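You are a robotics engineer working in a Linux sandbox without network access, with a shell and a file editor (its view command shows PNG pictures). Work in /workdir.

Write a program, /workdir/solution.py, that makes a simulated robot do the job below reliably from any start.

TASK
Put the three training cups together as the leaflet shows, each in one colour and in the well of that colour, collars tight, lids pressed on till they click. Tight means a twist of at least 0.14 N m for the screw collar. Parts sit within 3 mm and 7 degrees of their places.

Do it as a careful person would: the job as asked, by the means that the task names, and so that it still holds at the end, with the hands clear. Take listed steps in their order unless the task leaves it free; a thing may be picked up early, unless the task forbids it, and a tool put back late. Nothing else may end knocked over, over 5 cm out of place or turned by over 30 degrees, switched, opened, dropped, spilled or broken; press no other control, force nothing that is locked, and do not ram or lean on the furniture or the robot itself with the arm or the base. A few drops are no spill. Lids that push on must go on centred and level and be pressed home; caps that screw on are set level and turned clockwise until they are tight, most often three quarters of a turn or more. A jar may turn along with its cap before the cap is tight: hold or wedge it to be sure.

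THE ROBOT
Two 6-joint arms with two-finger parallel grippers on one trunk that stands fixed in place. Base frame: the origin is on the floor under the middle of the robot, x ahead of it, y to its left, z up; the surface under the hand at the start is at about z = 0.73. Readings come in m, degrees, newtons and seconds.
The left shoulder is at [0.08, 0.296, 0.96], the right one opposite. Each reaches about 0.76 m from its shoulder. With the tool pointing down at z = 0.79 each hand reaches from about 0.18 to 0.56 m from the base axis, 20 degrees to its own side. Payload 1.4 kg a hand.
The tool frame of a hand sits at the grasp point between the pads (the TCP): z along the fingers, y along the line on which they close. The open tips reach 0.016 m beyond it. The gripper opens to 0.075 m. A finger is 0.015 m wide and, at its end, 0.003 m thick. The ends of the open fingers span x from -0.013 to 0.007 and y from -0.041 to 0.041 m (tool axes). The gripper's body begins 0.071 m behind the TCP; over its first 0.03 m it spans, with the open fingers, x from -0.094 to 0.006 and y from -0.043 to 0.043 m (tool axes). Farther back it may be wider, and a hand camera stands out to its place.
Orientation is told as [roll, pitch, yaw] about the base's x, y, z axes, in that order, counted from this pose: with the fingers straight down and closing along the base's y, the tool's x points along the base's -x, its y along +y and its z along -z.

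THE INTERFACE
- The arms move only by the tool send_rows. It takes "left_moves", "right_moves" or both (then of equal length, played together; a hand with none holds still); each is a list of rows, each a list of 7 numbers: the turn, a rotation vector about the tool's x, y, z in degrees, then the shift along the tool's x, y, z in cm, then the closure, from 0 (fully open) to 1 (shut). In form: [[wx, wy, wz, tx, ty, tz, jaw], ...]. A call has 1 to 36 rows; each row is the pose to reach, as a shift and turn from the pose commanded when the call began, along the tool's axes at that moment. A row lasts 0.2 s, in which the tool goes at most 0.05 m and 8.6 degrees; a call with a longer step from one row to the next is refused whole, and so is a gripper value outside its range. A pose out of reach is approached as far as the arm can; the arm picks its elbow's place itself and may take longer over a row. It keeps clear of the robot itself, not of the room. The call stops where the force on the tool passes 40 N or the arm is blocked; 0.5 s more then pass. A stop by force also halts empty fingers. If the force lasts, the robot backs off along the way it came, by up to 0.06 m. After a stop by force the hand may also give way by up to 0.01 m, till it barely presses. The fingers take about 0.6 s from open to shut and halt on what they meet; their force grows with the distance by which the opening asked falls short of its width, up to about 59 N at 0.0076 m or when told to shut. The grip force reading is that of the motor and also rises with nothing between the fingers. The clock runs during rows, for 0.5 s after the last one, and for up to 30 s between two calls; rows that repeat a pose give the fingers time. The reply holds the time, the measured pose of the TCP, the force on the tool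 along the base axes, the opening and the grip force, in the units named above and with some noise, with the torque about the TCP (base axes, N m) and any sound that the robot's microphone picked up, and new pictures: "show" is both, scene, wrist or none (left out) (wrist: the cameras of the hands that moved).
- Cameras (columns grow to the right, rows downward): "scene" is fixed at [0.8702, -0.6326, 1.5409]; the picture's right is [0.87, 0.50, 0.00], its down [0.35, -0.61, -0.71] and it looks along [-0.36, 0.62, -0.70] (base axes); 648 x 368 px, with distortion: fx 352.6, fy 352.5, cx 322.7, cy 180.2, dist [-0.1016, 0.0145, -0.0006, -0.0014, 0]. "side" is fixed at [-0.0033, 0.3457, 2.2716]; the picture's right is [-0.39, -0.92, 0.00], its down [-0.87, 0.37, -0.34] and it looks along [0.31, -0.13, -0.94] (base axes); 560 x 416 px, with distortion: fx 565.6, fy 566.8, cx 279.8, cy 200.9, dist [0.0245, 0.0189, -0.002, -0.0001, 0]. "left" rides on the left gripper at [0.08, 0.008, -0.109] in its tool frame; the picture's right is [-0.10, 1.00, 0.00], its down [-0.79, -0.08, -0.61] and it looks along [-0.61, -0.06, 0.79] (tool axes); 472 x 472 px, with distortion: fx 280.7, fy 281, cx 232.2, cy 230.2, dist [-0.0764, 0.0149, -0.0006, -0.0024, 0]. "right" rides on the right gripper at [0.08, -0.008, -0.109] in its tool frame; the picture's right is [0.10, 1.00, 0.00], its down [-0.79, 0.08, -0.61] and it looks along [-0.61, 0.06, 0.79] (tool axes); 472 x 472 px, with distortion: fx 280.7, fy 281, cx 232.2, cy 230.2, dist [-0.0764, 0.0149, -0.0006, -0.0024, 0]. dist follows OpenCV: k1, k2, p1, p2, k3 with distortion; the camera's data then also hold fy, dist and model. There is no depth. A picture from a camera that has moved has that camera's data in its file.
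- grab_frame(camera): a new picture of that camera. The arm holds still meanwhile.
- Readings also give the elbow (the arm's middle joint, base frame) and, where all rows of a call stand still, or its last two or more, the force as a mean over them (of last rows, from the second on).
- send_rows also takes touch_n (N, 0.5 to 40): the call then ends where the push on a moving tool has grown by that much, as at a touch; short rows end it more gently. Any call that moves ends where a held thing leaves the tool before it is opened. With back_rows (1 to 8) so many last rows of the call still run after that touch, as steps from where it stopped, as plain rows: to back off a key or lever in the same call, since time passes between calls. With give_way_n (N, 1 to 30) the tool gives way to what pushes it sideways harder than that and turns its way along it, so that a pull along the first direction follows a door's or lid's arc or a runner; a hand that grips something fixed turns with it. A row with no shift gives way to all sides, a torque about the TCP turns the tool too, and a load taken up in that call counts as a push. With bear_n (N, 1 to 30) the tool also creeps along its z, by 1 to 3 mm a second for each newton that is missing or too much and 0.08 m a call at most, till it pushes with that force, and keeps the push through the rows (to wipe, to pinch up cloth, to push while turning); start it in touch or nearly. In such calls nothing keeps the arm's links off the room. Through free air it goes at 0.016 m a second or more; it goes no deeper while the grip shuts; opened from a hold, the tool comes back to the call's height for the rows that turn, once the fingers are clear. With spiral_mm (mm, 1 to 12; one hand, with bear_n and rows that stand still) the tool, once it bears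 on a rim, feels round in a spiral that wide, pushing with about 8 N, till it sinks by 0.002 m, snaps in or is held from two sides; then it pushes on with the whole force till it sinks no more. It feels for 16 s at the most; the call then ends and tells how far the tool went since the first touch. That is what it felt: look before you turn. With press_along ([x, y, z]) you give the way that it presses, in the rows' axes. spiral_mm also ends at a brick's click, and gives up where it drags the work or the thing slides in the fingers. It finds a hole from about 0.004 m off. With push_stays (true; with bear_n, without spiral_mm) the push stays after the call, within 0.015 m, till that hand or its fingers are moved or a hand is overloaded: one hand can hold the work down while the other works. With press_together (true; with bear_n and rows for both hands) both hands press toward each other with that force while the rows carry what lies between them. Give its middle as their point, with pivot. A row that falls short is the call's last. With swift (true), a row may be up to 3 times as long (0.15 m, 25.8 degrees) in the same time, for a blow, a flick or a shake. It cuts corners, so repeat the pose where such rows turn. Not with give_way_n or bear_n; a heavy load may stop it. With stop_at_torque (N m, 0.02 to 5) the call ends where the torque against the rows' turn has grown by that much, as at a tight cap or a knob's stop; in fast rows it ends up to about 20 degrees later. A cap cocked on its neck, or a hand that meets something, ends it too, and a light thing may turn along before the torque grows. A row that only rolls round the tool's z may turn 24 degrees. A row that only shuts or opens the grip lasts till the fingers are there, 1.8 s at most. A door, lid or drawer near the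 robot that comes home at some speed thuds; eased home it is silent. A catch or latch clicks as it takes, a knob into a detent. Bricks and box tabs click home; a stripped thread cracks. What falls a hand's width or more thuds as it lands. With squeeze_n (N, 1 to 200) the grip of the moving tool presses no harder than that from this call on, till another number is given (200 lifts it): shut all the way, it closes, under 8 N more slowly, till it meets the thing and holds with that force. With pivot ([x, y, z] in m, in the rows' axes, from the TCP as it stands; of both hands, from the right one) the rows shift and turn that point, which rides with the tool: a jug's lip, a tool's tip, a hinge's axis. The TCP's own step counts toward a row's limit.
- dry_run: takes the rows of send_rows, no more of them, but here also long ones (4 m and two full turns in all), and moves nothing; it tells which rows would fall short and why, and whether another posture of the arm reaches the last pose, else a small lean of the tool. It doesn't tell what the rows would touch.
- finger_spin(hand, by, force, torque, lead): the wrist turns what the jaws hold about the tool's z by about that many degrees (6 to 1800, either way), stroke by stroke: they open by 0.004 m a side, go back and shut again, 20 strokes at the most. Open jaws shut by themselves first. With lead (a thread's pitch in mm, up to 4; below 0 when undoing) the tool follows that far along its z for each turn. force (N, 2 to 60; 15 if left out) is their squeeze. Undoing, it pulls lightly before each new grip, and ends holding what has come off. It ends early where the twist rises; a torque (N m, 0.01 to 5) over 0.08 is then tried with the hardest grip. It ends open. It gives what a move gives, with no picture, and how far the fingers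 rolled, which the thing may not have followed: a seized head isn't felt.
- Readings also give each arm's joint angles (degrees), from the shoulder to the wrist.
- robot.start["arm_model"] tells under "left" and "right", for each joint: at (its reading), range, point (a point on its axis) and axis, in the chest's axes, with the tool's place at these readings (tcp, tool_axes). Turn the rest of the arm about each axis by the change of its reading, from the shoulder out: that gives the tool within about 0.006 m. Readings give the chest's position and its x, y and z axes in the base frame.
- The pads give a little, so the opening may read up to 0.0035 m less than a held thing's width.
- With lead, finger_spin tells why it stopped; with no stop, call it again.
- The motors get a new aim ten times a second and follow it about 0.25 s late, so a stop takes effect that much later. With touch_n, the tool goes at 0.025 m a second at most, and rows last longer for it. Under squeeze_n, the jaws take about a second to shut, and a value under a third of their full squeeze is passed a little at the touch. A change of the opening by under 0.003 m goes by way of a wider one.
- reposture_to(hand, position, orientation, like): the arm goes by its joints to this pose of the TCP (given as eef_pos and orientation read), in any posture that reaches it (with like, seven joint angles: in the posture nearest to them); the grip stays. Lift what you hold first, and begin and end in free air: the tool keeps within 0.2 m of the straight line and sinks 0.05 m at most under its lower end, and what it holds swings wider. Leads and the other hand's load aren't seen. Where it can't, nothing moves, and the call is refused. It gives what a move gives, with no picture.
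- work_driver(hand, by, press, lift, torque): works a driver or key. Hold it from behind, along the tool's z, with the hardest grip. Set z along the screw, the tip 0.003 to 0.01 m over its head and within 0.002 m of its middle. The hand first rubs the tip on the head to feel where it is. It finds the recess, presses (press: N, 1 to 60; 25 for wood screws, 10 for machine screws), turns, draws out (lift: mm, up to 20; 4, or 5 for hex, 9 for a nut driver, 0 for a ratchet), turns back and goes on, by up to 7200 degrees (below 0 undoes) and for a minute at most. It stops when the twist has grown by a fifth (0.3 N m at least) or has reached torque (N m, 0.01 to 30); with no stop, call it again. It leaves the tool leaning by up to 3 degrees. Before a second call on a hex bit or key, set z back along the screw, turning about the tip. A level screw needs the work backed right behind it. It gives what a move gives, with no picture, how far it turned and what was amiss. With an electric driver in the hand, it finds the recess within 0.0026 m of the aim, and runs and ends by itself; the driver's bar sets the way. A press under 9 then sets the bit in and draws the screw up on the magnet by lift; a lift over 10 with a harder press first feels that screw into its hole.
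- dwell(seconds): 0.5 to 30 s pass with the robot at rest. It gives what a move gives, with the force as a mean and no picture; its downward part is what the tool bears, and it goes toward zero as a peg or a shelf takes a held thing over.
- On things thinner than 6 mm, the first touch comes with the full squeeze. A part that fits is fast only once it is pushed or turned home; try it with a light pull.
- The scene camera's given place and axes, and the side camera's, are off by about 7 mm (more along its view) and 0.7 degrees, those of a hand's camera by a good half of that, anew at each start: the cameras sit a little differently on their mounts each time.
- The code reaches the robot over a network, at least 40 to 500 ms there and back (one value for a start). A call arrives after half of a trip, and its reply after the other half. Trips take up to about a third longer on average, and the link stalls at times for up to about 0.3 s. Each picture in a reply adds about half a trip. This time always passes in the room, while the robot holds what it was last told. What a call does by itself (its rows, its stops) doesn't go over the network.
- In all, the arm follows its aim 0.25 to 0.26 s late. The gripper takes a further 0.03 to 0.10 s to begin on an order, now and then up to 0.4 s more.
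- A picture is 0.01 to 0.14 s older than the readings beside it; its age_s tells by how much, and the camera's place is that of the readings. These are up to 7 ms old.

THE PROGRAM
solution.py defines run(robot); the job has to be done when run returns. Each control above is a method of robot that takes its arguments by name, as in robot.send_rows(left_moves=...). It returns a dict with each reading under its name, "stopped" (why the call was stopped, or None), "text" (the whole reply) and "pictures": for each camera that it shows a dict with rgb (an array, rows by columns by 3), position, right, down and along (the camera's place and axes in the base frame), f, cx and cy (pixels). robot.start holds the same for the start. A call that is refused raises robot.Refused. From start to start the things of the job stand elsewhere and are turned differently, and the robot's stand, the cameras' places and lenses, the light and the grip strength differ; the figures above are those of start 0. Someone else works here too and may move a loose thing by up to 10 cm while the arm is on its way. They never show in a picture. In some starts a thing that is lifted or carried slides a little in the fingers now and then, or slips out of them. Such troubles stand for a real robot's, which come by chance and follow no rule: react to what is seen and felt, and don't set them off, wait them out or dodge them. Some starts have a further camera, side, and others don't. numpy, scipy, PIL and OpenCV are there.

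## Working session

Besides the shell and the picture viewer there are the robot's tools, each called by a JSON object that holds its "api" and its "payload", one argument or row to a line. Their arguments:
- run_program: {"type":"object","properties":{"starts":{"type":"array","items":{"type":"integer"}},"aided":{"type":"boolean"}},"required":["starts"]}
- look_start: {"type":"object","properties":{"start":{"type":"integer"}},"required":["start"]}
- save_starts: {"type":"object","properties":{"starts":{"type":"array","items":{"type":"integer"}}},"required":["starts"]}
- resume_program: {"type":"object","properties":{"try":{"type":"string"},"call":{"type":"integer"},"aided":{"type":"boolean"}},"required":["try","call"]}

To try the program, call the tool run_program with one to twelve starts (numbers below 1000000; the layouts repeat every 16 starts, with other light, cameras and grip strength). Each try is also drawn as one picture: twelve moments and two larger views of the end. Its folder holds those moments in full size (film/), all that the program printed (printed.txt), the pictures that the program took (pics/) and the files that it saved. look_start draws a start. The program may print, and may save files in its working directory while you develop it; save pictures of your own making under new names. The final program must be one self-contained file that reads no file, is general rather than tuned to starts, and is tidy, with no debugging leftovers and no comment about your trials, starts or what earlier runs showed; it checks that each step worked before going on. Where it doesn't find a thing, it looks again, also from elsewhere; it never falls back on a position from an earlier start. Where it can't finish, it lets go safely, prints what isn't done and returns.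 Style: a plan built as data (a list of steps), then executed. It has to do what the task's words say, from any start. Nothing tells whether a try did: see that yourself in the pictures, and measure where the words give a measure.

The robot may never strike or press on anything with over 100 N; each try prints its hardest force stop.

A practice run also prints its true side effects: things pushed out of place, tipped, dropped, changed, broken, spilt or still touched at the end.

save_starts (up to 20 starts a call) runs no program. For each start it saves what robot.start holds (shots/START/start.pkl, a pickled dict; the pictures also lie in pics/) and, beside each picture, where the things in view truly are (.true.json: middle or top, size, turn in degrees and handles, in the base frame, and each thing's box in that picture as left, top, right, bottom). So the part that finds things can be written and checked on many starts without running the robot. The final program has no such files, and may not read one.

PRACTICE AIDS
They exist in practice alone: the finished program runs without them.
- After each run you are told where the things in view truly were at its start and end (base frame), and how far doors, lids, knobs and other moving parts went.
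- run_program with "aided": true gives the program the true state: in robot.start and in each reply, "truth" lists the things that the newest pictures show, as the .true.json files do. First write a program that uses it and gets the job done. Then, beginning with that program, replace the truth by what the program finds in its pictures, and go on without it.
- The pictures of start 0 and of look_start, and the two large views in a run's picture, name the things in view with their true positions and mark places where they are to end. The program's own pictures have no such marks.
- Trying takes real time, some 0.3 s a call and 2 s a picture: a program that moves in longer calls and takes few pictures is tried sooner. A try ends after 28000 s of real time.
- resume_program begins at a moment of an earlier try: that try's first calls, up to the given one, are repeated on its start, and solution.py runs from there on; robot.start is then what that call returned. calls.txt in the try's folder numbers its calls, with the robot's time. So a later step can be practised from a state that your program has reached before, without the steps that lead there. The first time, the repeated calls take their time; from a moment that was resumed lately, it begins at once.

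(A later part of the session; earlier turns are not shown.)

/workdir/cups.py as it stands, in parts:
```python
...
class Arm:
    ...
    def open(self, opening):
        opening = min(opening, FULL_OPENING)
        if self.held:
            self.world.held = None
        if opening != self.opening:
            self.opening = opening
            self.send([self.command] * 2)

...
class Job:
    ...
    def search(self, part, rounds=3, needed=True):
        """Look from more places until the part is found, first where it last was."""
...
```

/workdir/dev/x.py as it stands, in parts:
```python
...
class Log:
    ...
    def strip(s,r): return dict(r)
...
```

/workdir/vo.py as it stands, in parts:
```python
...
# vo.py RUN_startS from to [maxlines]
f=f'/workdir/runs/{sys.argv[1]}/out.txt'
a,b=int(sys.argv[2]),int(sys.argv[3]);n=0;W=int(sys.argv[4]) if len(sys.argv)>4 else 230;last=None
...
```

```bash
cd /workdir; cat > sc.py <<'EOF'
import sys,re
# sc.py RUN from to : condensed screw trace
a,b=int(sys.argv[2]),int(sys.argv[3])
for l in open(f'/workdir/runs/{sys.argv[1]}/out.txt'):
    m=re.match(r'(\d+) ',l)
    if not m or not a<=int(m.group(1))<=b: continue
    l=re.sub(r'\s+',' ',l)
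    if 'twist' in l: print(m.group(1),l.split('twist')[1].replace("{'stop_at_torque': ",'tq').strip(),end=' ')
    elif 'look' in l:
        P=l.split('|')[1:]
        o=[]
        for p in P:
            q=re.search(r'(\w+) \[(\S+) (\S+) (\S+)\] t(\S+) h(\S+) (\S+)(?: err\[(\S+) (\S+) (\S+)\] T(\S+) Y(\S+))?',p)
            if q: o.append(f"{q[1]} z{q[4]} t{q[5]}"+(f" h{q[6]}" if q[1]=='ring' else '')+f" {q[7]}"+(f" ez{q[10]} T{q[11]} Y{q[12]}" if q[8] else ''))
        print(' | '.join(o))
    elif re.search('stroke|PRINT|=====|blocked',l): print(l[:150])
EOF
python3 sc.py 024_start11 385 705 | cut -c1-215 | awk 'NR<42 || NR%3==0'
```

```text
385 1159s ===== 15 set the collar on the pink cup real 1430 cpu 81 
collar z729.7 t0.3 q0.57/142 ez0.2 T0 Y128.0 | cup z748.3 t0.3 UNSEEN ez0.3 T0 Y-68.0
collar z772.9 t1.2 q0.78/93 ez0.4 T1 Y128.0 | cup z748.3 t0.3 UNSEEN ez0.3 T0 Y-68.0
collar z902.9 t0.5 q0.85/92 ez0.4 T0 Y145.0 | cup z748.3 t0.3 UNSEEN ez0.3 T0 Y-68.0
collar z887.9 t0.3 q0.83/87 ez0.4 T0 Y146.0 | cup z748.3 t0.3 q0.78/31 ez0.3 T0 Y-68.0
collar z851.6 t0.2 q0.84/75 ez0.1 T1 Y146.0 | cup z748.3 t0.4 q0.75/30 ez0.3 T0 Y-68.0
collar z839.1 t0.5 q0.84/81 ez0.6 T0 Y146.0 | cup z748.3 t0.4 UNSEEN ez0.3 T0 Y-68.0
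403 1208s ===== 16 screw the pink collar tight real 1485 cpu 84 
403 1208s stroke right [20.0 90.0 -30.0] 
collar z839.6 t0.1 q0.80/82 ez1.1 T0 Y146.0 | ring z828.2 t0.1 h91 q0.80/106 ez1.7 T0 Y-89.0 | cup z748.3 t0.4 UNSEEN ez0.3 T0 Y-68.0
416 0.00 1.00 F11 tq0.2} False collar z838.4 t0.1 q0.80/79 ez-0.1 T0 Y26.0 | ring z828.3 t0.1 h-94 q0.81/109 ez1.8 T0 Y-92.0 | cup z748.3 t0.4 q0.88/34 ez0.3 T0 Y-71.0
426 0.00 1.00 F11 tq0.2} False collar z837.3 t0.2 q0.83/77 ez-0.2 T0 Y-95.0 | ring z828.4 t0.2 h-96 q0.81/109 ez1.9 T0 Y-95.0 | cup z748.3 t0.3 q0.91/33 ez0.3 T0 Y-74.0
434 0.00 1.00 F11 tq0.2} False collar z836.3 t0.2 q0.81/77 ez-0.2 T0 Y146.0 | ring z828.4 t0.2 h82 q0.83/104 ez1.9 T0 Y-97.0 | cup z748.3 t0.3 q0.87/34 ez0.3 T0 Y-76.0
442 0.00 1.00 F11 tq0.2} False collar z835.2 t0.3 q0.82/77 ez-0.3 T0 Y26.0 | ring z828.4 t0.3 h81 q0.84/105 ez1.9 T0 Y-100.0 | cup z748.3 t0.2 q0.88/32 ez0.3 T0 Y-78.0
452 0.00 1.00 F28 tq0.2} False collar z834.3 t0.3 q0.81/75 ez-0.2 T0 Y-94.0 | ring z828.4 t0.4 h80 q0.83/105 ez1.9 T0 Y-100.0 | cup z748.3 t0.2 q0.93/30 ez0.3 T0 Y-79.0
461 0.00 1.00 F28 tq0.2} False collar z833.4 t0.4 q0.82/73 ez-0.1 T0 Y146.0 | ring z828.4 t0.4 h80 q0.83/104 ez1.9 T0 Y-101.0 | cup z748.3 t0.1 q0.93/33 ez0.3 T0 Y-79.0
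469 0.00 1.00 F28 tq0.2} False collar z832.8 t0.3 q0.79/72 ez0.3 T0 Y26.0 | ring z828.4 t0.4 h-165 q0.78/48 ez1.9 T0 Y-165.0 | cup z748.3 t0.1 q0.94/31 ez0.3 T0 Y-142.0
477 0.00 1.00 F28 tq0.2} False collar z832.3 t0.3 q0.82/70 ez-0.2 T0 Y-95.0 | ring z828.4 t0.4 h-105 q0.82/105 ez1.9 T0 Y76.0 | cup z748.3 t0.1 q0.92/30 ez0.3 T0 Y97.0
486 0.00 1.00 F28 tq0.2} False collar z832.5 t0.3 q0.80/61 ez-0.0 T0 Y145.0 | ring z828.4 t0.3 h-42 q0.75/82 ez1.9 T0 Y-43.0 | cup z748.3 t0.2 UNSEEN ez0.3 T0 Y-22.0
494 0.00 1.00 F28 tq0.2} False collar z832.8 t0.2 q0.80/67 ez0.3 T0 Y25.0 | ring z828.4 t0.3 h24 q0.78/55 ez1.9 T0 Y-157.0 | cup z748.3 t0.2 UNSEEN ez0.3 T0 Y-141.0
502 0.00 1.00 F28 tq0.2} False collar z832.8 t0.3 q0.80/71 ez0.3 T0 Y-95.0 | ring z828.4 t0.4 h83 q0.83/106 ez1.9 T0 Y84.0 | cup z748.3 t0.1 q0.91/30 ez0.3 T0 Y99.0
510 0.00 1.00 F28 tq0.2} False collar z832.7 t0.3 q0.79/72 ez0.2 T0 Y144.0 | ring z828.4 t0.5 h145 q0.74/67 ez1.9 T0 Y-36.0 | cup z748.3 t0.0 UNSEEN ez0.3 T0 Y-21.0
519 0.00 1.00 F28 tq0.2} False collar z833.0 t0.3 q0.81/72 ez0.5 T0 Y26.0 | ring z828.4 t0.4 h-153 q0.76/57 ez1.9 T0 Y-155.0 | cup z748.3 t0.1 UNSEEN ez0.3 T0 Y-139.0
522 1581s PRINT screw the pink collar tight: the pink collar does not come tight 
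523 1584s stroke right [20.0 100.0 -20.0] 
collar z832.9 t0.3 q0.81/73 ez0.4 T0 Y26.0 | ring z828.4 t0.4 h-154 q0.79/52 ez1.9 T0 Y-155.0 | cup z748.3 t0.1 UNSEEN ez0.3 T0 Y-139.0
531 0.00 1.00 F11 tq0.2} False collar z832.6 t0.3 q0.81/70 ez0.1 T0 Y-94.0 | ring z828.4 t0.4 h-96 q0.80/103 ez1.9 T0 Y85.0 | cup z748.3 t0.1 q0.82/32 ez0.3 T0 Y101.0
541 0.00 1.00 F28 tq0.2} False collar z833.0 t0.3 q0.80/64 ez0.5 T0 Y146.0 | ring z828.4 t0.5 h-33 q0.71/81 ez1.9 T0 Y-33.0 | cup z748.3 t0.1 UNSEEN ez0.3 T0 Y-18.0
550 0.00 1.00 F28 tq0.2} False collar z832.6 t0.3 q0.81/73 ez0.1 T0 Y26.0 | ring z828.4 t0.5 h29 q0.80/51 ez1.9 T0 Y-152.0 | cup z748.3 t0.1 UNSEEN ez0.3 T0 Y-137.0
558 0.00 1.00 F28 tq0.2} False collar z832.8 t0.3 q0.81/68 ez0.3 T0 Y-94.0 | ring z828.4 t0.5 h89 q0.81/105 ez1.9 T0 Y88.0 | cup z748.3 t0.2 q0.80/30 ez0.3 T0 Y103.0
566 0.00 1.00 F28 tq0.2} False collar z833.0 t0.2 q0.80/68 ez0.5 T0 Y146.0 | ring z828.4 t0.5 h149 q0.73/79 ez1.9 T0 Y-31.0 | cup z748.3 t0.2 UNSEEN ez0.3 T0 Y-17.0
574 0.00 1.00 F28 tq0.2} False collar z832.9 t0.3 q0.81/73 ez0.4 T0 Y26.0 | ring z828.4 t0.6 h-149 q0.78/52 ez1.9 T0 Y-150.0 | cup z748.3 t0.2 UNSEEN ez0.3 T0 Y-137.0
582 0.00 1.00 F28 tq0.2} False collar z833.0 t0.4 q0.79/71 ez0.5 T0 Y-93.0 | ring z828.4 t0.7 h-90 q0.81/104 ez1.9 T0 Y90.0 | cup z748.3 t0.3 q0.86/32 ez0.3 T0 Y104.0
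590 0.00 1.00 F28 tq0.2} False collar z832.8 t0.3 q0.79/67 ez0.3 T0 Y147.0 | ring z828.4 t0.6 h-30 q0.70/68 ez1.9 T0 Y-29.0 | cup z748.3 t0.3 UNSEEN ez0.3 T0 Y-16.0
599 0.00 1.00 F28 tq0.2} False collar z832.8 t0.4 q0.82/73 ez0.3 T0 Y27.0 | ring z828.4 t0.7 h33 q0.75/53 ez1.9 T0 Y-149.0 | cup z748.3 t0.3 UNSEEN ez0.3 T0 Y-135.0
607 0.00 1.00 F28 tq0.2} False collar z832.9 t0.4 q0.81/70 ez0.4 T0 Y-93.0 | ring z828.4 t0.7 h91 q0.82/105 ez1.9 T0 Y92.0 | cup z748.3 t0.3 q0.82/33 ez0.3 T0 Y105.0
615 0.00 1.00 F28 tq0.2} False collar z832.9 t0.4 q0.79/70 ez0.4 T0 Y147.0 | ring z828.4 t0.7 h151 q0.70/65 ez1.9 T0 Y-28.0 | cup z748.3 t0.3 UNSEEN ez0.3 T0 Y-15.0
624 0.00 1.00 F28 tq0.2} False collar z832.7 t0.4 q0.80/72 ez0.2 T0 Y28.0 | ring z828.4 t0.7 h-138 q0.74/64 ez1.9 T0 Y-137.0 | cup z748.3 t0.3 UNSEEN ez0.3 T0 Y-135.0
631 0.00 1.00 F28 tq0.2} True collar z832.8 t0.4 q0.82/69 ez0.3 T0 Y18.0 | ring z828.4 t0.8 h-141 UNSEEN ez1.9 T0 Y-147.0 | cup z748.3 t0.3 UNSEEN ez0.3 T0 Y-144.0
635 1939s PRINT screw the pink collar tight: the pink collar does not come tight 
636 1943s stroke right [20.0 100.0 -20.0] 
collar z832.8 t0.3 q0.84/74 ez0.3 T0 Y18.0 | ring z828.4 t0.7 h-141 UNSEEN ez1.9 T0 Y-147.0 | cup z748.3 t0.2 UNSEEN ez0.3 T0 Y-144.0
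663 0.00 1.00 F28 tq0.2} False collar z832.7 t0.3 q0.82/74 ez0.2 T0 Y19.0 | ring z828.4 t0.7 h40 q0.75/61 ez1.9 T0 Y-140.0 | cup z748.3 t0.3 UNSEEN ez0.3 T0 Y-143.0
691 0.00 0.33 F28 tq0.6000000000000001} False collar z832.9 t0.2 q0.79/68 ez0.4 T0 Y-146.0 | ring z828.4 t0.6 h-125 q0.71/66 ez1.9 T0 Y55.0 | cup z748.3 t0.3 UNSEEN ez0.3 T0 Y52.0
```

```bash
cd /workdir && ls && wc -l src/*.py && cat build.sh sol.sh && cat src/p1_geo.py src/p2_shapes.py
```

```text
G.pkl
__pycache__
arm_start0_left.pkl
arm_start0_right.pkl
arm_start10_left.pkl
arm_start10_right.pkl
arm_start13_left.pkl
arm_start13_right.pkl
arm_start3_left.pkl
arm_start3_right.pkl
b1.py
build.sh
c1.py
c2.py
cams.pkl
close_023_start0.pk
close_023_start3.pk
cups.py
cups_024.py
dev
dt_004_start0_left.pkl
dt_004_start0_right.pkl
dt_004_start10_left.pkl
dt_004_start10_right.pkl
dt_004_start13_left.pkl
dt_004_start13_right.pkl
dt_004_start3_left.pkl
dt_004_start3_right.pkl
ed.py
f1.py
f2.py
fing.pkl
h1.py
h2.py
h3.py
kin0.py
lab
lk.py
lp.py
mont.py
mv.py
o1.txt
o2.txt
pg.py
pg2.py
pics
pix.npy
rl.py
rt.py
runs
rv.py
s1.py
s10.py
s11.py
s12.py
s13.py
s14.py
s2.py
s3.py
s4.py
s5.py
s6.py
s7.py
s8.py
s9.py
sc.py
shots
sl.py
so.py
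sol.sh
solution.py
sq.sh
src
src_ctx6
start0
t1.py
t10.py
t11.py
t2.py
t3.py
t4.py
t5.py
t6.py
t7.py
t8.py
t9.py
tr.py
tv.py
v
vo.py
zv.py
   213 src/p1_geo.py
   190 src/p2_shapes.py
   321 src/p3_vision.py
   455 src/p4_world.py
   330 src/p5_plan.py
   682 src/p6_exec.py
  2191 total
cd /workdir; cat src/p*.py > cups.py
# usage: sol.sh "args of main"
cd /workdir; sh build.sh; cat > solution.py <<EOF
import sys
sys.path.insert(0,'/workdir/dev')
import wrap
def run(robot): wrap.main(robot,$1)
EOF
python3 -c "import cups"
"""Put three training cups together in their holder with a two-armed robot.

The hand cameras find the parts by fitting their outlines to picture edges. One
Kalman filter holds the parts' poses and the arms' reading errors. The job is a
list of steps; each is planned from the newest estimate, done, and checked.
"""
import contextlib
import functools
import math
from collections import Counter, namedtuple
from dataclasses import dataclass

import cv2
import numpy as np
from scipy import fft
from scipy.spatial import cKDTree
from scipy.spatial.transform import Rotation

MM = 1e-3
DEG = math.pi / 180
UP = np.array([0.0, 0.0, 1.0])

TABLE_Z = 0.730
BOARD_Z = 0.741
TEAL, YELLOW, PINK, WHITE = range(4)
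COLOUR_NAMES = ("teal", "yellow", "pink", "white")


class Trouble(Exception):
    """A step did not go as planned."""


# ---------------------------------------------------------------- geometry

def unit(v):
    return v / (np.linalg.norm(v, axis=-1, keepdims=True) + 1e-12)


def cross(a, b):
    a, b = np.asarray(a, float), np.asarray(b, float)
    return a[..., [1, 2, 0]] * b[..., [2, 0, 1]] - a[..., [2, 0, 1]] * b[..., [1, 2, 0]]


def turn(vector):
    """Rotation matrix of a rotation vector."""
    x, y, z = (float(part) for part in vector)
    angle = math.sqrt(x * x + y * y + z * z) + 1e-12
    a, b, c = math.sin(angle) / angle, 2 * (math.sin(angle / 2) / angle) ** 2, math.cos(angle)
    return np.array([[c + b * x * x, b * x * y - a * z, b * x * z + a * y],
                     [b * x * y + a * z, c + b * y * y, b * y * z - a * x],
                     [b * x * z - a * y, b * y * z + a * x, c + b * z * z]])


def turn_vector(matrix):
    (xx, xy, xz), (yx, yy, yz), (zx, zy, zz) = matrix.tolist()
    axis, cos = np.array([zy - yz, xz - zx, yx - xy]) / 2, (xx + yy + zz - 1) / 2
    if cos < -0.99:
        return Rotation.from_matrix(matrix).as_rotvec()
    sin = math.hypot(*axis) + 1e-12
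    return axis * math.atan2(sin, cos) / sin


def frame(axes=None, origin=(0, 0, 0)):
    pose = np.eye(4)
    if axes is not None:
        pose[:3, :3] = axes
    pose[:3, 3] = origin
    return pose


def shift(x=0.0, y=0.0, z=0.0):
    return frame(origin=(x, y, z))


def spin(angle):
    return frame(turn((0, 0, angle)))


def inverse(pose):
    return frame(pose[:3, :3].T, -pose[:3, :3].T @ pose[:3, 3])


def carry(pose, points):
    """Points moved by one pose or by a stack of poses."""
    return points @ np.swapaxes(pose[..., :3, :3], -1, -2) + pose[..., None, :3, 3]


def nudge(pose, step):
    """The pose shifted by step[:3] and turned about its own origin by step[3:]."""
    return frame(turn(step[3:]) @ pose[:3, :3], pose[:3, 3] + step[:3])


def offset(pose, base):
    """The step that nudges base onto pose."""
    return np.r_[pose[:3, 3] - base[:3, 3], turn_vector(pose[:3, :3] @ base[:3, :3].T)]


def lever(arm):
    """Matrix that turns a step about one point into the step about a point `arm` away."""
    matrix = np.eye(6)
    matrix[:3, 3:] = cross(arm, np.eye(3))
    return matrix


def tilt_of(pose):
    return math.acos(np.clip(pose[2, 2], -1, 1))


def heading_of(pose):
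    """Direction of the pose's y axis seen from above, counted from the base's y."""
    return math.atan2(-pose[0, 1], pose[1, 1])


def wrapped(angle, period=2 * math.pi):
    return (angle + period / 2) % period - period / 2


def spread(across, height, tilt, heading):
    """Covariance of a pose from its standard deviations."""
    return np.diag(np.array([across, across, height, tilt, tilt, heading]) ** 2)


# ---------------------------------------------------------------- arm kinematics

SIDES = {"left": 1, "right": -1}
POINTING_DOWN = np.diag([-1.0, 1.0, -1.0])
JOINT_RANGE = np.array([[-148, 148], [-88, 118], [2, 175], [-88, 88], [2, 178], [-118, 118]]) * DEG
JOINT_STIFFNESS = np.array([80, 80, 80, 10, 5, 5])
UPPER_ARM, FOREARM, WRIST_LINK = 0.264, np.array([0.245, 0.0, 0.06]), 0.074
WRIST_TO_TCP = np.array([-0.044, 0.0, -0.1663])


def shoulder(side):
    return np.array([0.06, 0.3 * SIDES[side], 0.96])


def hand_axes(heading, pitch):
    """Tool axes with the fingers pointing `pitch` out from straight down, toward `heading`."""
    return turn((0, 0, heading)) @ turn((0, -pitch, 0)) @ POINTING_DOWN


def chain(side, q):
    """Tool pose, joint axes and points on them for the joint angles q."""
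    sign = SIDES[side]
    links = (((0, 0, -sign), q[0], (0.02, 0, 0)),
             ((0, 1, 0), q[1], (0, 0, UPPER_ARM)),
             ((0, 1, 0), q[2] - math.pi / 2, FOREARM),
             ((0, 1, 0), q[3] - math.pi / 2, (0, 0, -WRIST_LINK)),
             ((sign, 0, 0), q[4] - math.pi / 2, (0, 0, 0)),
             ((0, 0, sign), q[5], WRIST_TO_TCP))
    rotation, point, axes, points = np.eye(3), shoulder(side), [], []
    for axis, angle, link in links:
        axes.append(rotation @ axis)
        points.append(point)
        rotation = rotation @ turn(np.multiply(axis, angle))
        point = point + rotation @ link
    return frame(rotation @ POINTING_DOWN, point), np.array(axes), np.array(points)


def joints(side, pose):
    """Joint angles for one tool pose or a stack, and the shoulder-to-wrist stretch."""
    sign = SIDES[side]
    axes = pose[..., :3, :3] @ POINTING_DOWN
    wrist = pose[..., :3, 3] - axes @ WRIST_TO_TCP - shoulder(side)
    swing = np.arctan2(wrist[..., 1], wrist[..., 0])
    cos, sin = np.cos(swing)[..., None], np.sin(swing)[..., None]
    ahead = cos * axes[..., 0, :] + sin * axes[..., 1, :]
    aside = cos * axes[..., 1, :] - sin * axes[..., 0, :]
    pitch = np.arctan2(ahead[..., 2], axes[..., 2, 2])
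    out = np.hypot(wrist[..., 0], wrist[..., 1]) - 0.02 + WRIST_LINK * np.sin(pitch)
    rise = wrist[..., 2] + WRIST_LINK * np.cos(pitch)
    stretch, fore = np.hypot(out, rise), np.linalg.norm(FOREARM)
    bend = np.arccos(np.clip((stretch ** 2 - UPPER_ARM ** 2 - fore ** 2) / (2 * UPPER_ARM * fore), -1, 1))
    lift = np.arctan2(out, rise) - np.arctan2(fore * np.sin(bend), UPPER_ARM + fore * np.cos(bend))
    elbow = bend + math.atan2(FOREARM[2], FOREARM[0])
    q = np.stack([-sign * swing, lift, elbow, pitch - lift - elbow + math.pi,
                  math.pi / 2 - sign * np.arcsin(np.clip(aside[..., 2], -1, 1)),
                  sign * np.arctan2(aside[..., 0], aside[..., 1])], -1)
    return q, stretch


def jacobian(side, pose):
    """Step of the tool for each joint's turn (6 x 6), and the joints' points."""
    _, axes, points = chain(side, joints(side, pose)[0])
    return np.r_[cross(axes, pose[:3, 3] - points).T, axes.T], points


def tool_reading(reply, side):
    axes = Rotation.from_euler("xyz", reply[side + "_orientation"], degrees=True).as_matrix()
    return frame(axes @ POINTING_DOWN, reply[side + "_eef_pos"])


# The true tool pose is the reading nudged by error_basis @ errors. The errors are: the
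# tool's seat (6), joint zeros (6), sag under gravity (4), the stand (6), and a small
# remainder (6) that is forgotten as the arm moves on.
ERROR_MEAN = np.r_[np.zeros(6), np.array([0, -0.6, 0.6, 1.5, 0.3, 0]) * DEG,
                   np.array([2.2, -2.4, 6.5, 6.3]) * DEG,
                   np.array([6, 0, -8]) * MM, np.array([0, -0.7, 0]) * DEG, np.zeros(6)]
ERROR_SIZE = np.r_[[3 * MM] * 3, [0.5 * DEG] * 3, np.array([0.5, 1, 1, 2.2, 2, 2.2]) * DEG,
                   np.array([1.5, 3, 3.5, 3.5]) * DEG,
                   [7 * MM] * 3, [0.5 * DEG] * 3, [0.6 * MM] * 3, [0.15 * DEG] * 3]
ERROR_COUNT = len(ERROR_MEAN)


def error_basis(side, pose):
    columns, points = jacobian(side, pose)
    hand = pose[:3, 3] - 0.13 * pose[:3, 2]
    loads = ((1, (0.6 * points[2] + 0.5 * points[3] + 0.5 * hand) / 1.6),
             (2, (points[3] + hand) / 2), (3, hand), (4, hand))
    sag = [columns[:, j] * (cross(centre - points[j], -UP) @ columns[3:, j]) for j, centre in loads]
    return np.c_[np.kron(np.eye(2), pose[:3, :3]), columns, np.array(sag).T,
                 lever(pose[:3, 3] - points[0]), np.eye(6)]


# ---------------------------------------------------------------- shapes

RAY_STEPS = np.linspace(0, 1, 48, dtype=np.float32) ** 1.3


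def circle(count):
    angles = (np.arange(count) + 0.5) * 2 * math.pi / count
    return np.c_[np.cos(angles), np.sin(angles), np.zeros(count)]


def along(a, b, spacing):
    """Evenly spaced points between a and b."""
    count = max(1, round(np.linalg.norm(b - a) / spacing))
    return a + (b - a) * (np.arange(count)[:, None] + 0.5) / count


def box_points(low, high, spacing):
    """Points on the faces of a box."""
    ticks = [np.linspace(a, b, int((b - a) / spacing) + 2) for a, b in zip(low, high)]
    grid = np.stack(np.meshgrid(*ticks), -1).reshape(-1, 3)
    return grid[(np.isclose(grid, low) | np.isclose(grid, high)).any(1)]


class Shape:
    """A solid of revolution about z from its (radius, height) profile, with optional handles."""
    CELL = 0.25 * MM
    TUBE = 4 * MM

    def __init__(self, profile, handle=()):
        self.profile = np.array(profile, float) * MM
        self.handle = np.array(handle, float).reshape(-1, 2) * MM
        ends = np.roll(self.profile, -1, 0)
        normals = unit((ends - self.profile)[:, ::-1] * (1, -1))
        self.section = np.zeros((520, 160), np.uint8)
        corners = np.round((self.profile + (0, 0.01)) / self.CELL * 16).astype(np.int32)
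        cv2.fillPoly(self.section, [corners], 1, shift=4)

        out, rims, flanks = circle(56), [], []
        for i, (radius, height) in enumerate(self.profile):
            before, after = normals[i - 1], normals[i]
            if radius > MM:
                convex = before[0] * after[1] > before[1] * after[0]
                rims.append(np.c_[radius * out + height * UP, before[0] * out + before[1] * UP,
                                  after[0] * out + after[1] * UP, cross(UP, out),
                                  np.tile([convex, before @ after < 0.5], (len(out), 1))])
            if after[0] > 0.2:
                flanks += [[*point, *after, sign] for sign in (1, -1)
                           for point in along(self.profile[i], ends[i], 3 * MM)]
        self.rims, self.flanks = np.concatenate(rims), np.array(flanks)

        tubes = [[0, sign * y, z, 0, sign * (b - a)[0], (b - a)[1]] for sign in (1, -1)
                 for a, b in zip(self.handle, self.handle[1:]) for y, z in along(a, b, 3 * MM)]
        self.tubes = np.array(tubes).reshape(-1, 6)
        sketch = np.full((200, 160), 255, np.uint8)
        cv2.polylines(sketch, [np.round((self.handle + (0, 0.08)) * 2000).astype(np.int32)], False, 0)
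        self.tube_distance = cv2.distanceTransform(sketch, cv2.DIST_L2, 5) / 2000

        self.cloud = self.surface(4 * MM)
        self.centre = UP * (self.cloud[:, 2].min() + self.cloud[:, 2].max()) / 2
        self.radius = np.linalg.norm(self.cloud - self.centre, axis=1).max() + MM

    def surface(self, spacing):
        patches = []
        for a, b in zip(self.profile, np.roll(self.profile, -1, 0)):
            if a[0] + b[0] > MM:
                for radius, height in np.r_[[a], along(a, b, spacing)]:
                    patches.append(radius * circle(int(2 * math.pi * radius / spacing) + 1) + height * UP)
        for a, b in zip(self.handle, self.handle[1:]):
            normal = unit(np.array([0, a[1] - b[1], b[0] - a[0]]))
            hoop = self.TUBE * circle(int(0.026 / spacing)) @ np.array([(1, 0, 0), normal, (0, 0, 0)])
            for y, z in along(a, b + unit(b - a) * 3 * MM, spacing):
                patches += [(hoop + (0, y, z)) * (1, sign, 1) for sign in (1, -1)]
        return np.concatenate(patches)

    def contains(self, x, y, z):
        column = np.minimum(np.sqrt(x * x + y * y) / self.CELL + 0.5, 159).astype(int)
        solid = self.section[np.clip((z + 0.01) / self.CELL + 0.5, 0, 519).astype(int), column] > 0
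        if len(self.handle):
            gap = self.tube_distance[np.clip((z + 0.08) * 2000 + 0.5, 0, 199).astype(int),
                                     np.minimum(np.abs(y) * 2000 + 0.5, 159).astype(int)]
            solid |= gap * gap + x * x < (self.TUBE - 0.4 * MM) ** 2
        return solid

    def outline(self, eye, colour):
        """Edge points that face the eye: places, tangents, normals, silhouette flags, colours."""
        point, before, after, tangent, (convex, sharp) = *np.split(self.rims[:, :12], 4, 1), self.rims[:, 12:].T > 0
        first, second = (((eye - point) * normal).sum(1) > 0 for normal in (before, after))
        grazed = convex & (first != second)
        rims = np.c_[point, tangent, unit(before + after), grazed][grazed | (sharp & first & second)]

        radius, height, out, up, sign = self.flanks.T
        cos = (radius - up * (eye[2] - height) / out) / max(math.hypot(eye[0], eye[1]), 1e-6)
        angle = math.atan2(eye[1], eye[0]) + sign * np.arccos(np.clip(cos, -1, 1))
        x, y = np.cos(angle), np.sin(angle)
        flanks = np.c_[radius * x, radius * y, height, -up * x, -up * y, out,
                       out * x, out * y, up, np.ones(len(x))][np.abs(cos) < 1]

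        point, tangent = self.tubes[:, :3], unit(self.tubes[:, 3:])
        normal = unit(cross(tangent, eye - point))
        tubes = [np.c_[point + self.TUBE * n, tangent, n, np.ones(len(n))] for n in (normal, -normal)]
        rows = np.concatenate([rims, flanks, *tubes])
        return rows[:, :3], rows[:, 3:6], rows[:, 6:9], rows[:, 9] > 0, np.full(len(rows), colour)


class HolderShape:
    """The wooden holder: three wells, each with a coloured floor and a coloured dot."""
    HALF = np.array([42 * MM, 145 * MM])
    TOP, FLOOR, WELL, PITCH = 27 * MM, 7.4 * MM, 27 * MM, 95 * MM
    handle = ()

    def __init__(self):
        rows = []
        for colour in (TEAL, YELLOW, PINK):
            well = self.well(colour)
            for centre, radius, count, tint in ((well * (1, 1, 0) + self.TOP * UP, self.WELL, 48, -1),
                                                (well + 0.1 * MM * UP, 20 * MM, 40, colour),
                                                ((-34.3 * MM, well[1], self.TOP + 0.1 * MM), 4.7 * MM, 16, colour)):
                out = circle(count)
                rows.append(np.c_[centre + radius * out, cross(UP, out), out if tint >= 0 else -out,
                                  np.full(count, tint)])
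        for out in np.array([(1, 0, 0), (-1, 0, 0), (0, 1, 0), (0, -1, 0)], float):
            middle = out * np.r_[self.HALF, 0] + self.TOP * UP
            half = cross(UP, out) * np.r_[self.HALF - 15 * MM, 0]
            rows.append(np.array([[*point, *unit(half), *out, -1]
                                  for point in along(middle - half, middle + half, 6 * MM)]))
        self.rows = np.concatenate(rows)
        self.cloud = box_points(np.r_[-self.HALF, 0], np.r_[self.HALF, self.TOP], 6 * MM)
        self.centre, self.radius = UP * self.TOP / 2, 0.152

    def well(self, colour):
        return np.array([0, self.PITCH * (1 - colour), self.FLOOR])

    def contains(self, x, y, z):
        aside = y - np.clip(np.round(y / self.PITCH), -1, 1) * self.PITCH
        hollow = (x * x + aside * aside < self.WELL ** 2) & (z > self.FLOOR)
        return (np.abs(x) < self.HALF[0]) & (np.abs(y) < self.HALF[1]) & (z > 0) & (z < self.TOP) & ~hollow

    def outline(self, eye, colour):
        rows = self.rows
        return rows[:, :3], rows[:, 3:6], rows[:, 6:9], rows[:, 9] >= 0, rows[:, 9].astype(int)


def blocks(shape, starts, directions, length=1.0):
    """Which of the rays, given in the shape's frame, run into it."""
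    middle = ((shape.centre - starts) * directions).sum(1)
    square = shape.radius ** 2 - ((shape.centre - starts) ** 2).sum(1) + middle ** 2
    half = np.sqrt(np.maximum(square, 0))
    near, far = np.maximum(middle - half, 0.8 * MM), np.minimum(middle + half, length)
    hit = (square > 0) & (far > near)
    if hit.any():
        first = (starts[hit] + near[hit, None] * directions[hit]).T.astype(np.float32)
        run = ((far - near)[hit, None] * directions[hit]).T.astype(np.float32)
        hit[hit] = shape.contains(*(first[..., None] + run[..., None] * RAY_STEPS)).any(1)
    return hit


SHAPES = {
    "cup": Shape([(0, 0), (24, 0), (25.9, 2.5), (25.9, 80.1), (21.1, 80), (21.1, 83), (21.7, 85), (21.7, 95.3),
                  (20.8, 97.8), (18.3, 97.8), (18.3, 3), (0, 3)]),
    "ring": Shape([(22.2, 0), (28, 0), (28, 4.1), (22.2, 4.1)],
                  [(30, 0.2), (45.5, -1.4), (50.4, -17.9), (50.3, -25.2), (43.5, -51)]),
    "spout": Shape([(0, 0), (16.6, 0), (17.6, 1.3), (17.6, 6), (20.8, 6), (21, 8), (12.5, 8), (12.5, 19),
                    (8.1, 25.4), (7.5, 35.3), (6.5, 36.9), (5, 37.9), (0, 38)]),
    "collar": Shape([(22.8, 0), (26.5, 0), (26.5, 17.1), (25.7, 18.2), (21.6, 18.1), (21.5, 23.6), (20.2, 25),
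                     (13.8, 24.9), (13.5, 15.6), (22.8, 15.6)]),
    "lid": Shape([(22, 0), (24.9, 0), (24.9, 25.9), (23.9, 29.8), (22.2, 32.4), (19.2, 34.6), (15.9, 35.1),
                  (0, 35.1), (0, 32), (22, 29)]),
    "peg": Shape([(0, 0), (24.5, 0), (24.5, 58), (21.5, 61), (0, 61)]),
    "floor": Shape([(0, 0), (20, 0), (20, 1), (0, 1)]),
    "holder": HolderShape(),
}
ASSEMBLY = ("cup", "ring", "spout", "collar", "lid")

# Ways a part may lie: tilt, number of directions to try, over which angle, and whether it is usual.
LIES = {
    "cup": ((0, 1, 360, True), (90, 24, 360, False)),
    "ring": ((0, 18, 180, True), (65, 36, 360, True), (180, 18, 180, False)),
    "spout": ((0, 1, 360, True), (22, 6, 360, True), (115, 12, 360, False)),
    "collar": ((0, 1, 360, True), (20, 6, 360, True), (90, 12, 360, False), (180, 1, 360, False)),
    "lid": ((0, 1, 360, True), (20, 6, 360, True), (90, 12, 360, False), (180, 1, 360, False)),
}


def resting(kind, tilt, heading, level, x=0.0, y=0.0):
    """Pose of a part that touches the given level, its middle over (x, y)."""
    shape, axes = SHAPES[kind], turn((0, 0, heading)) @ turn((0, tilt, 0))
    middle = axes @ shape.centre
    return frame(axes, (x - middle[0], y - middle[1], level - (shape.cloud @ axes[2]).min()))
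```

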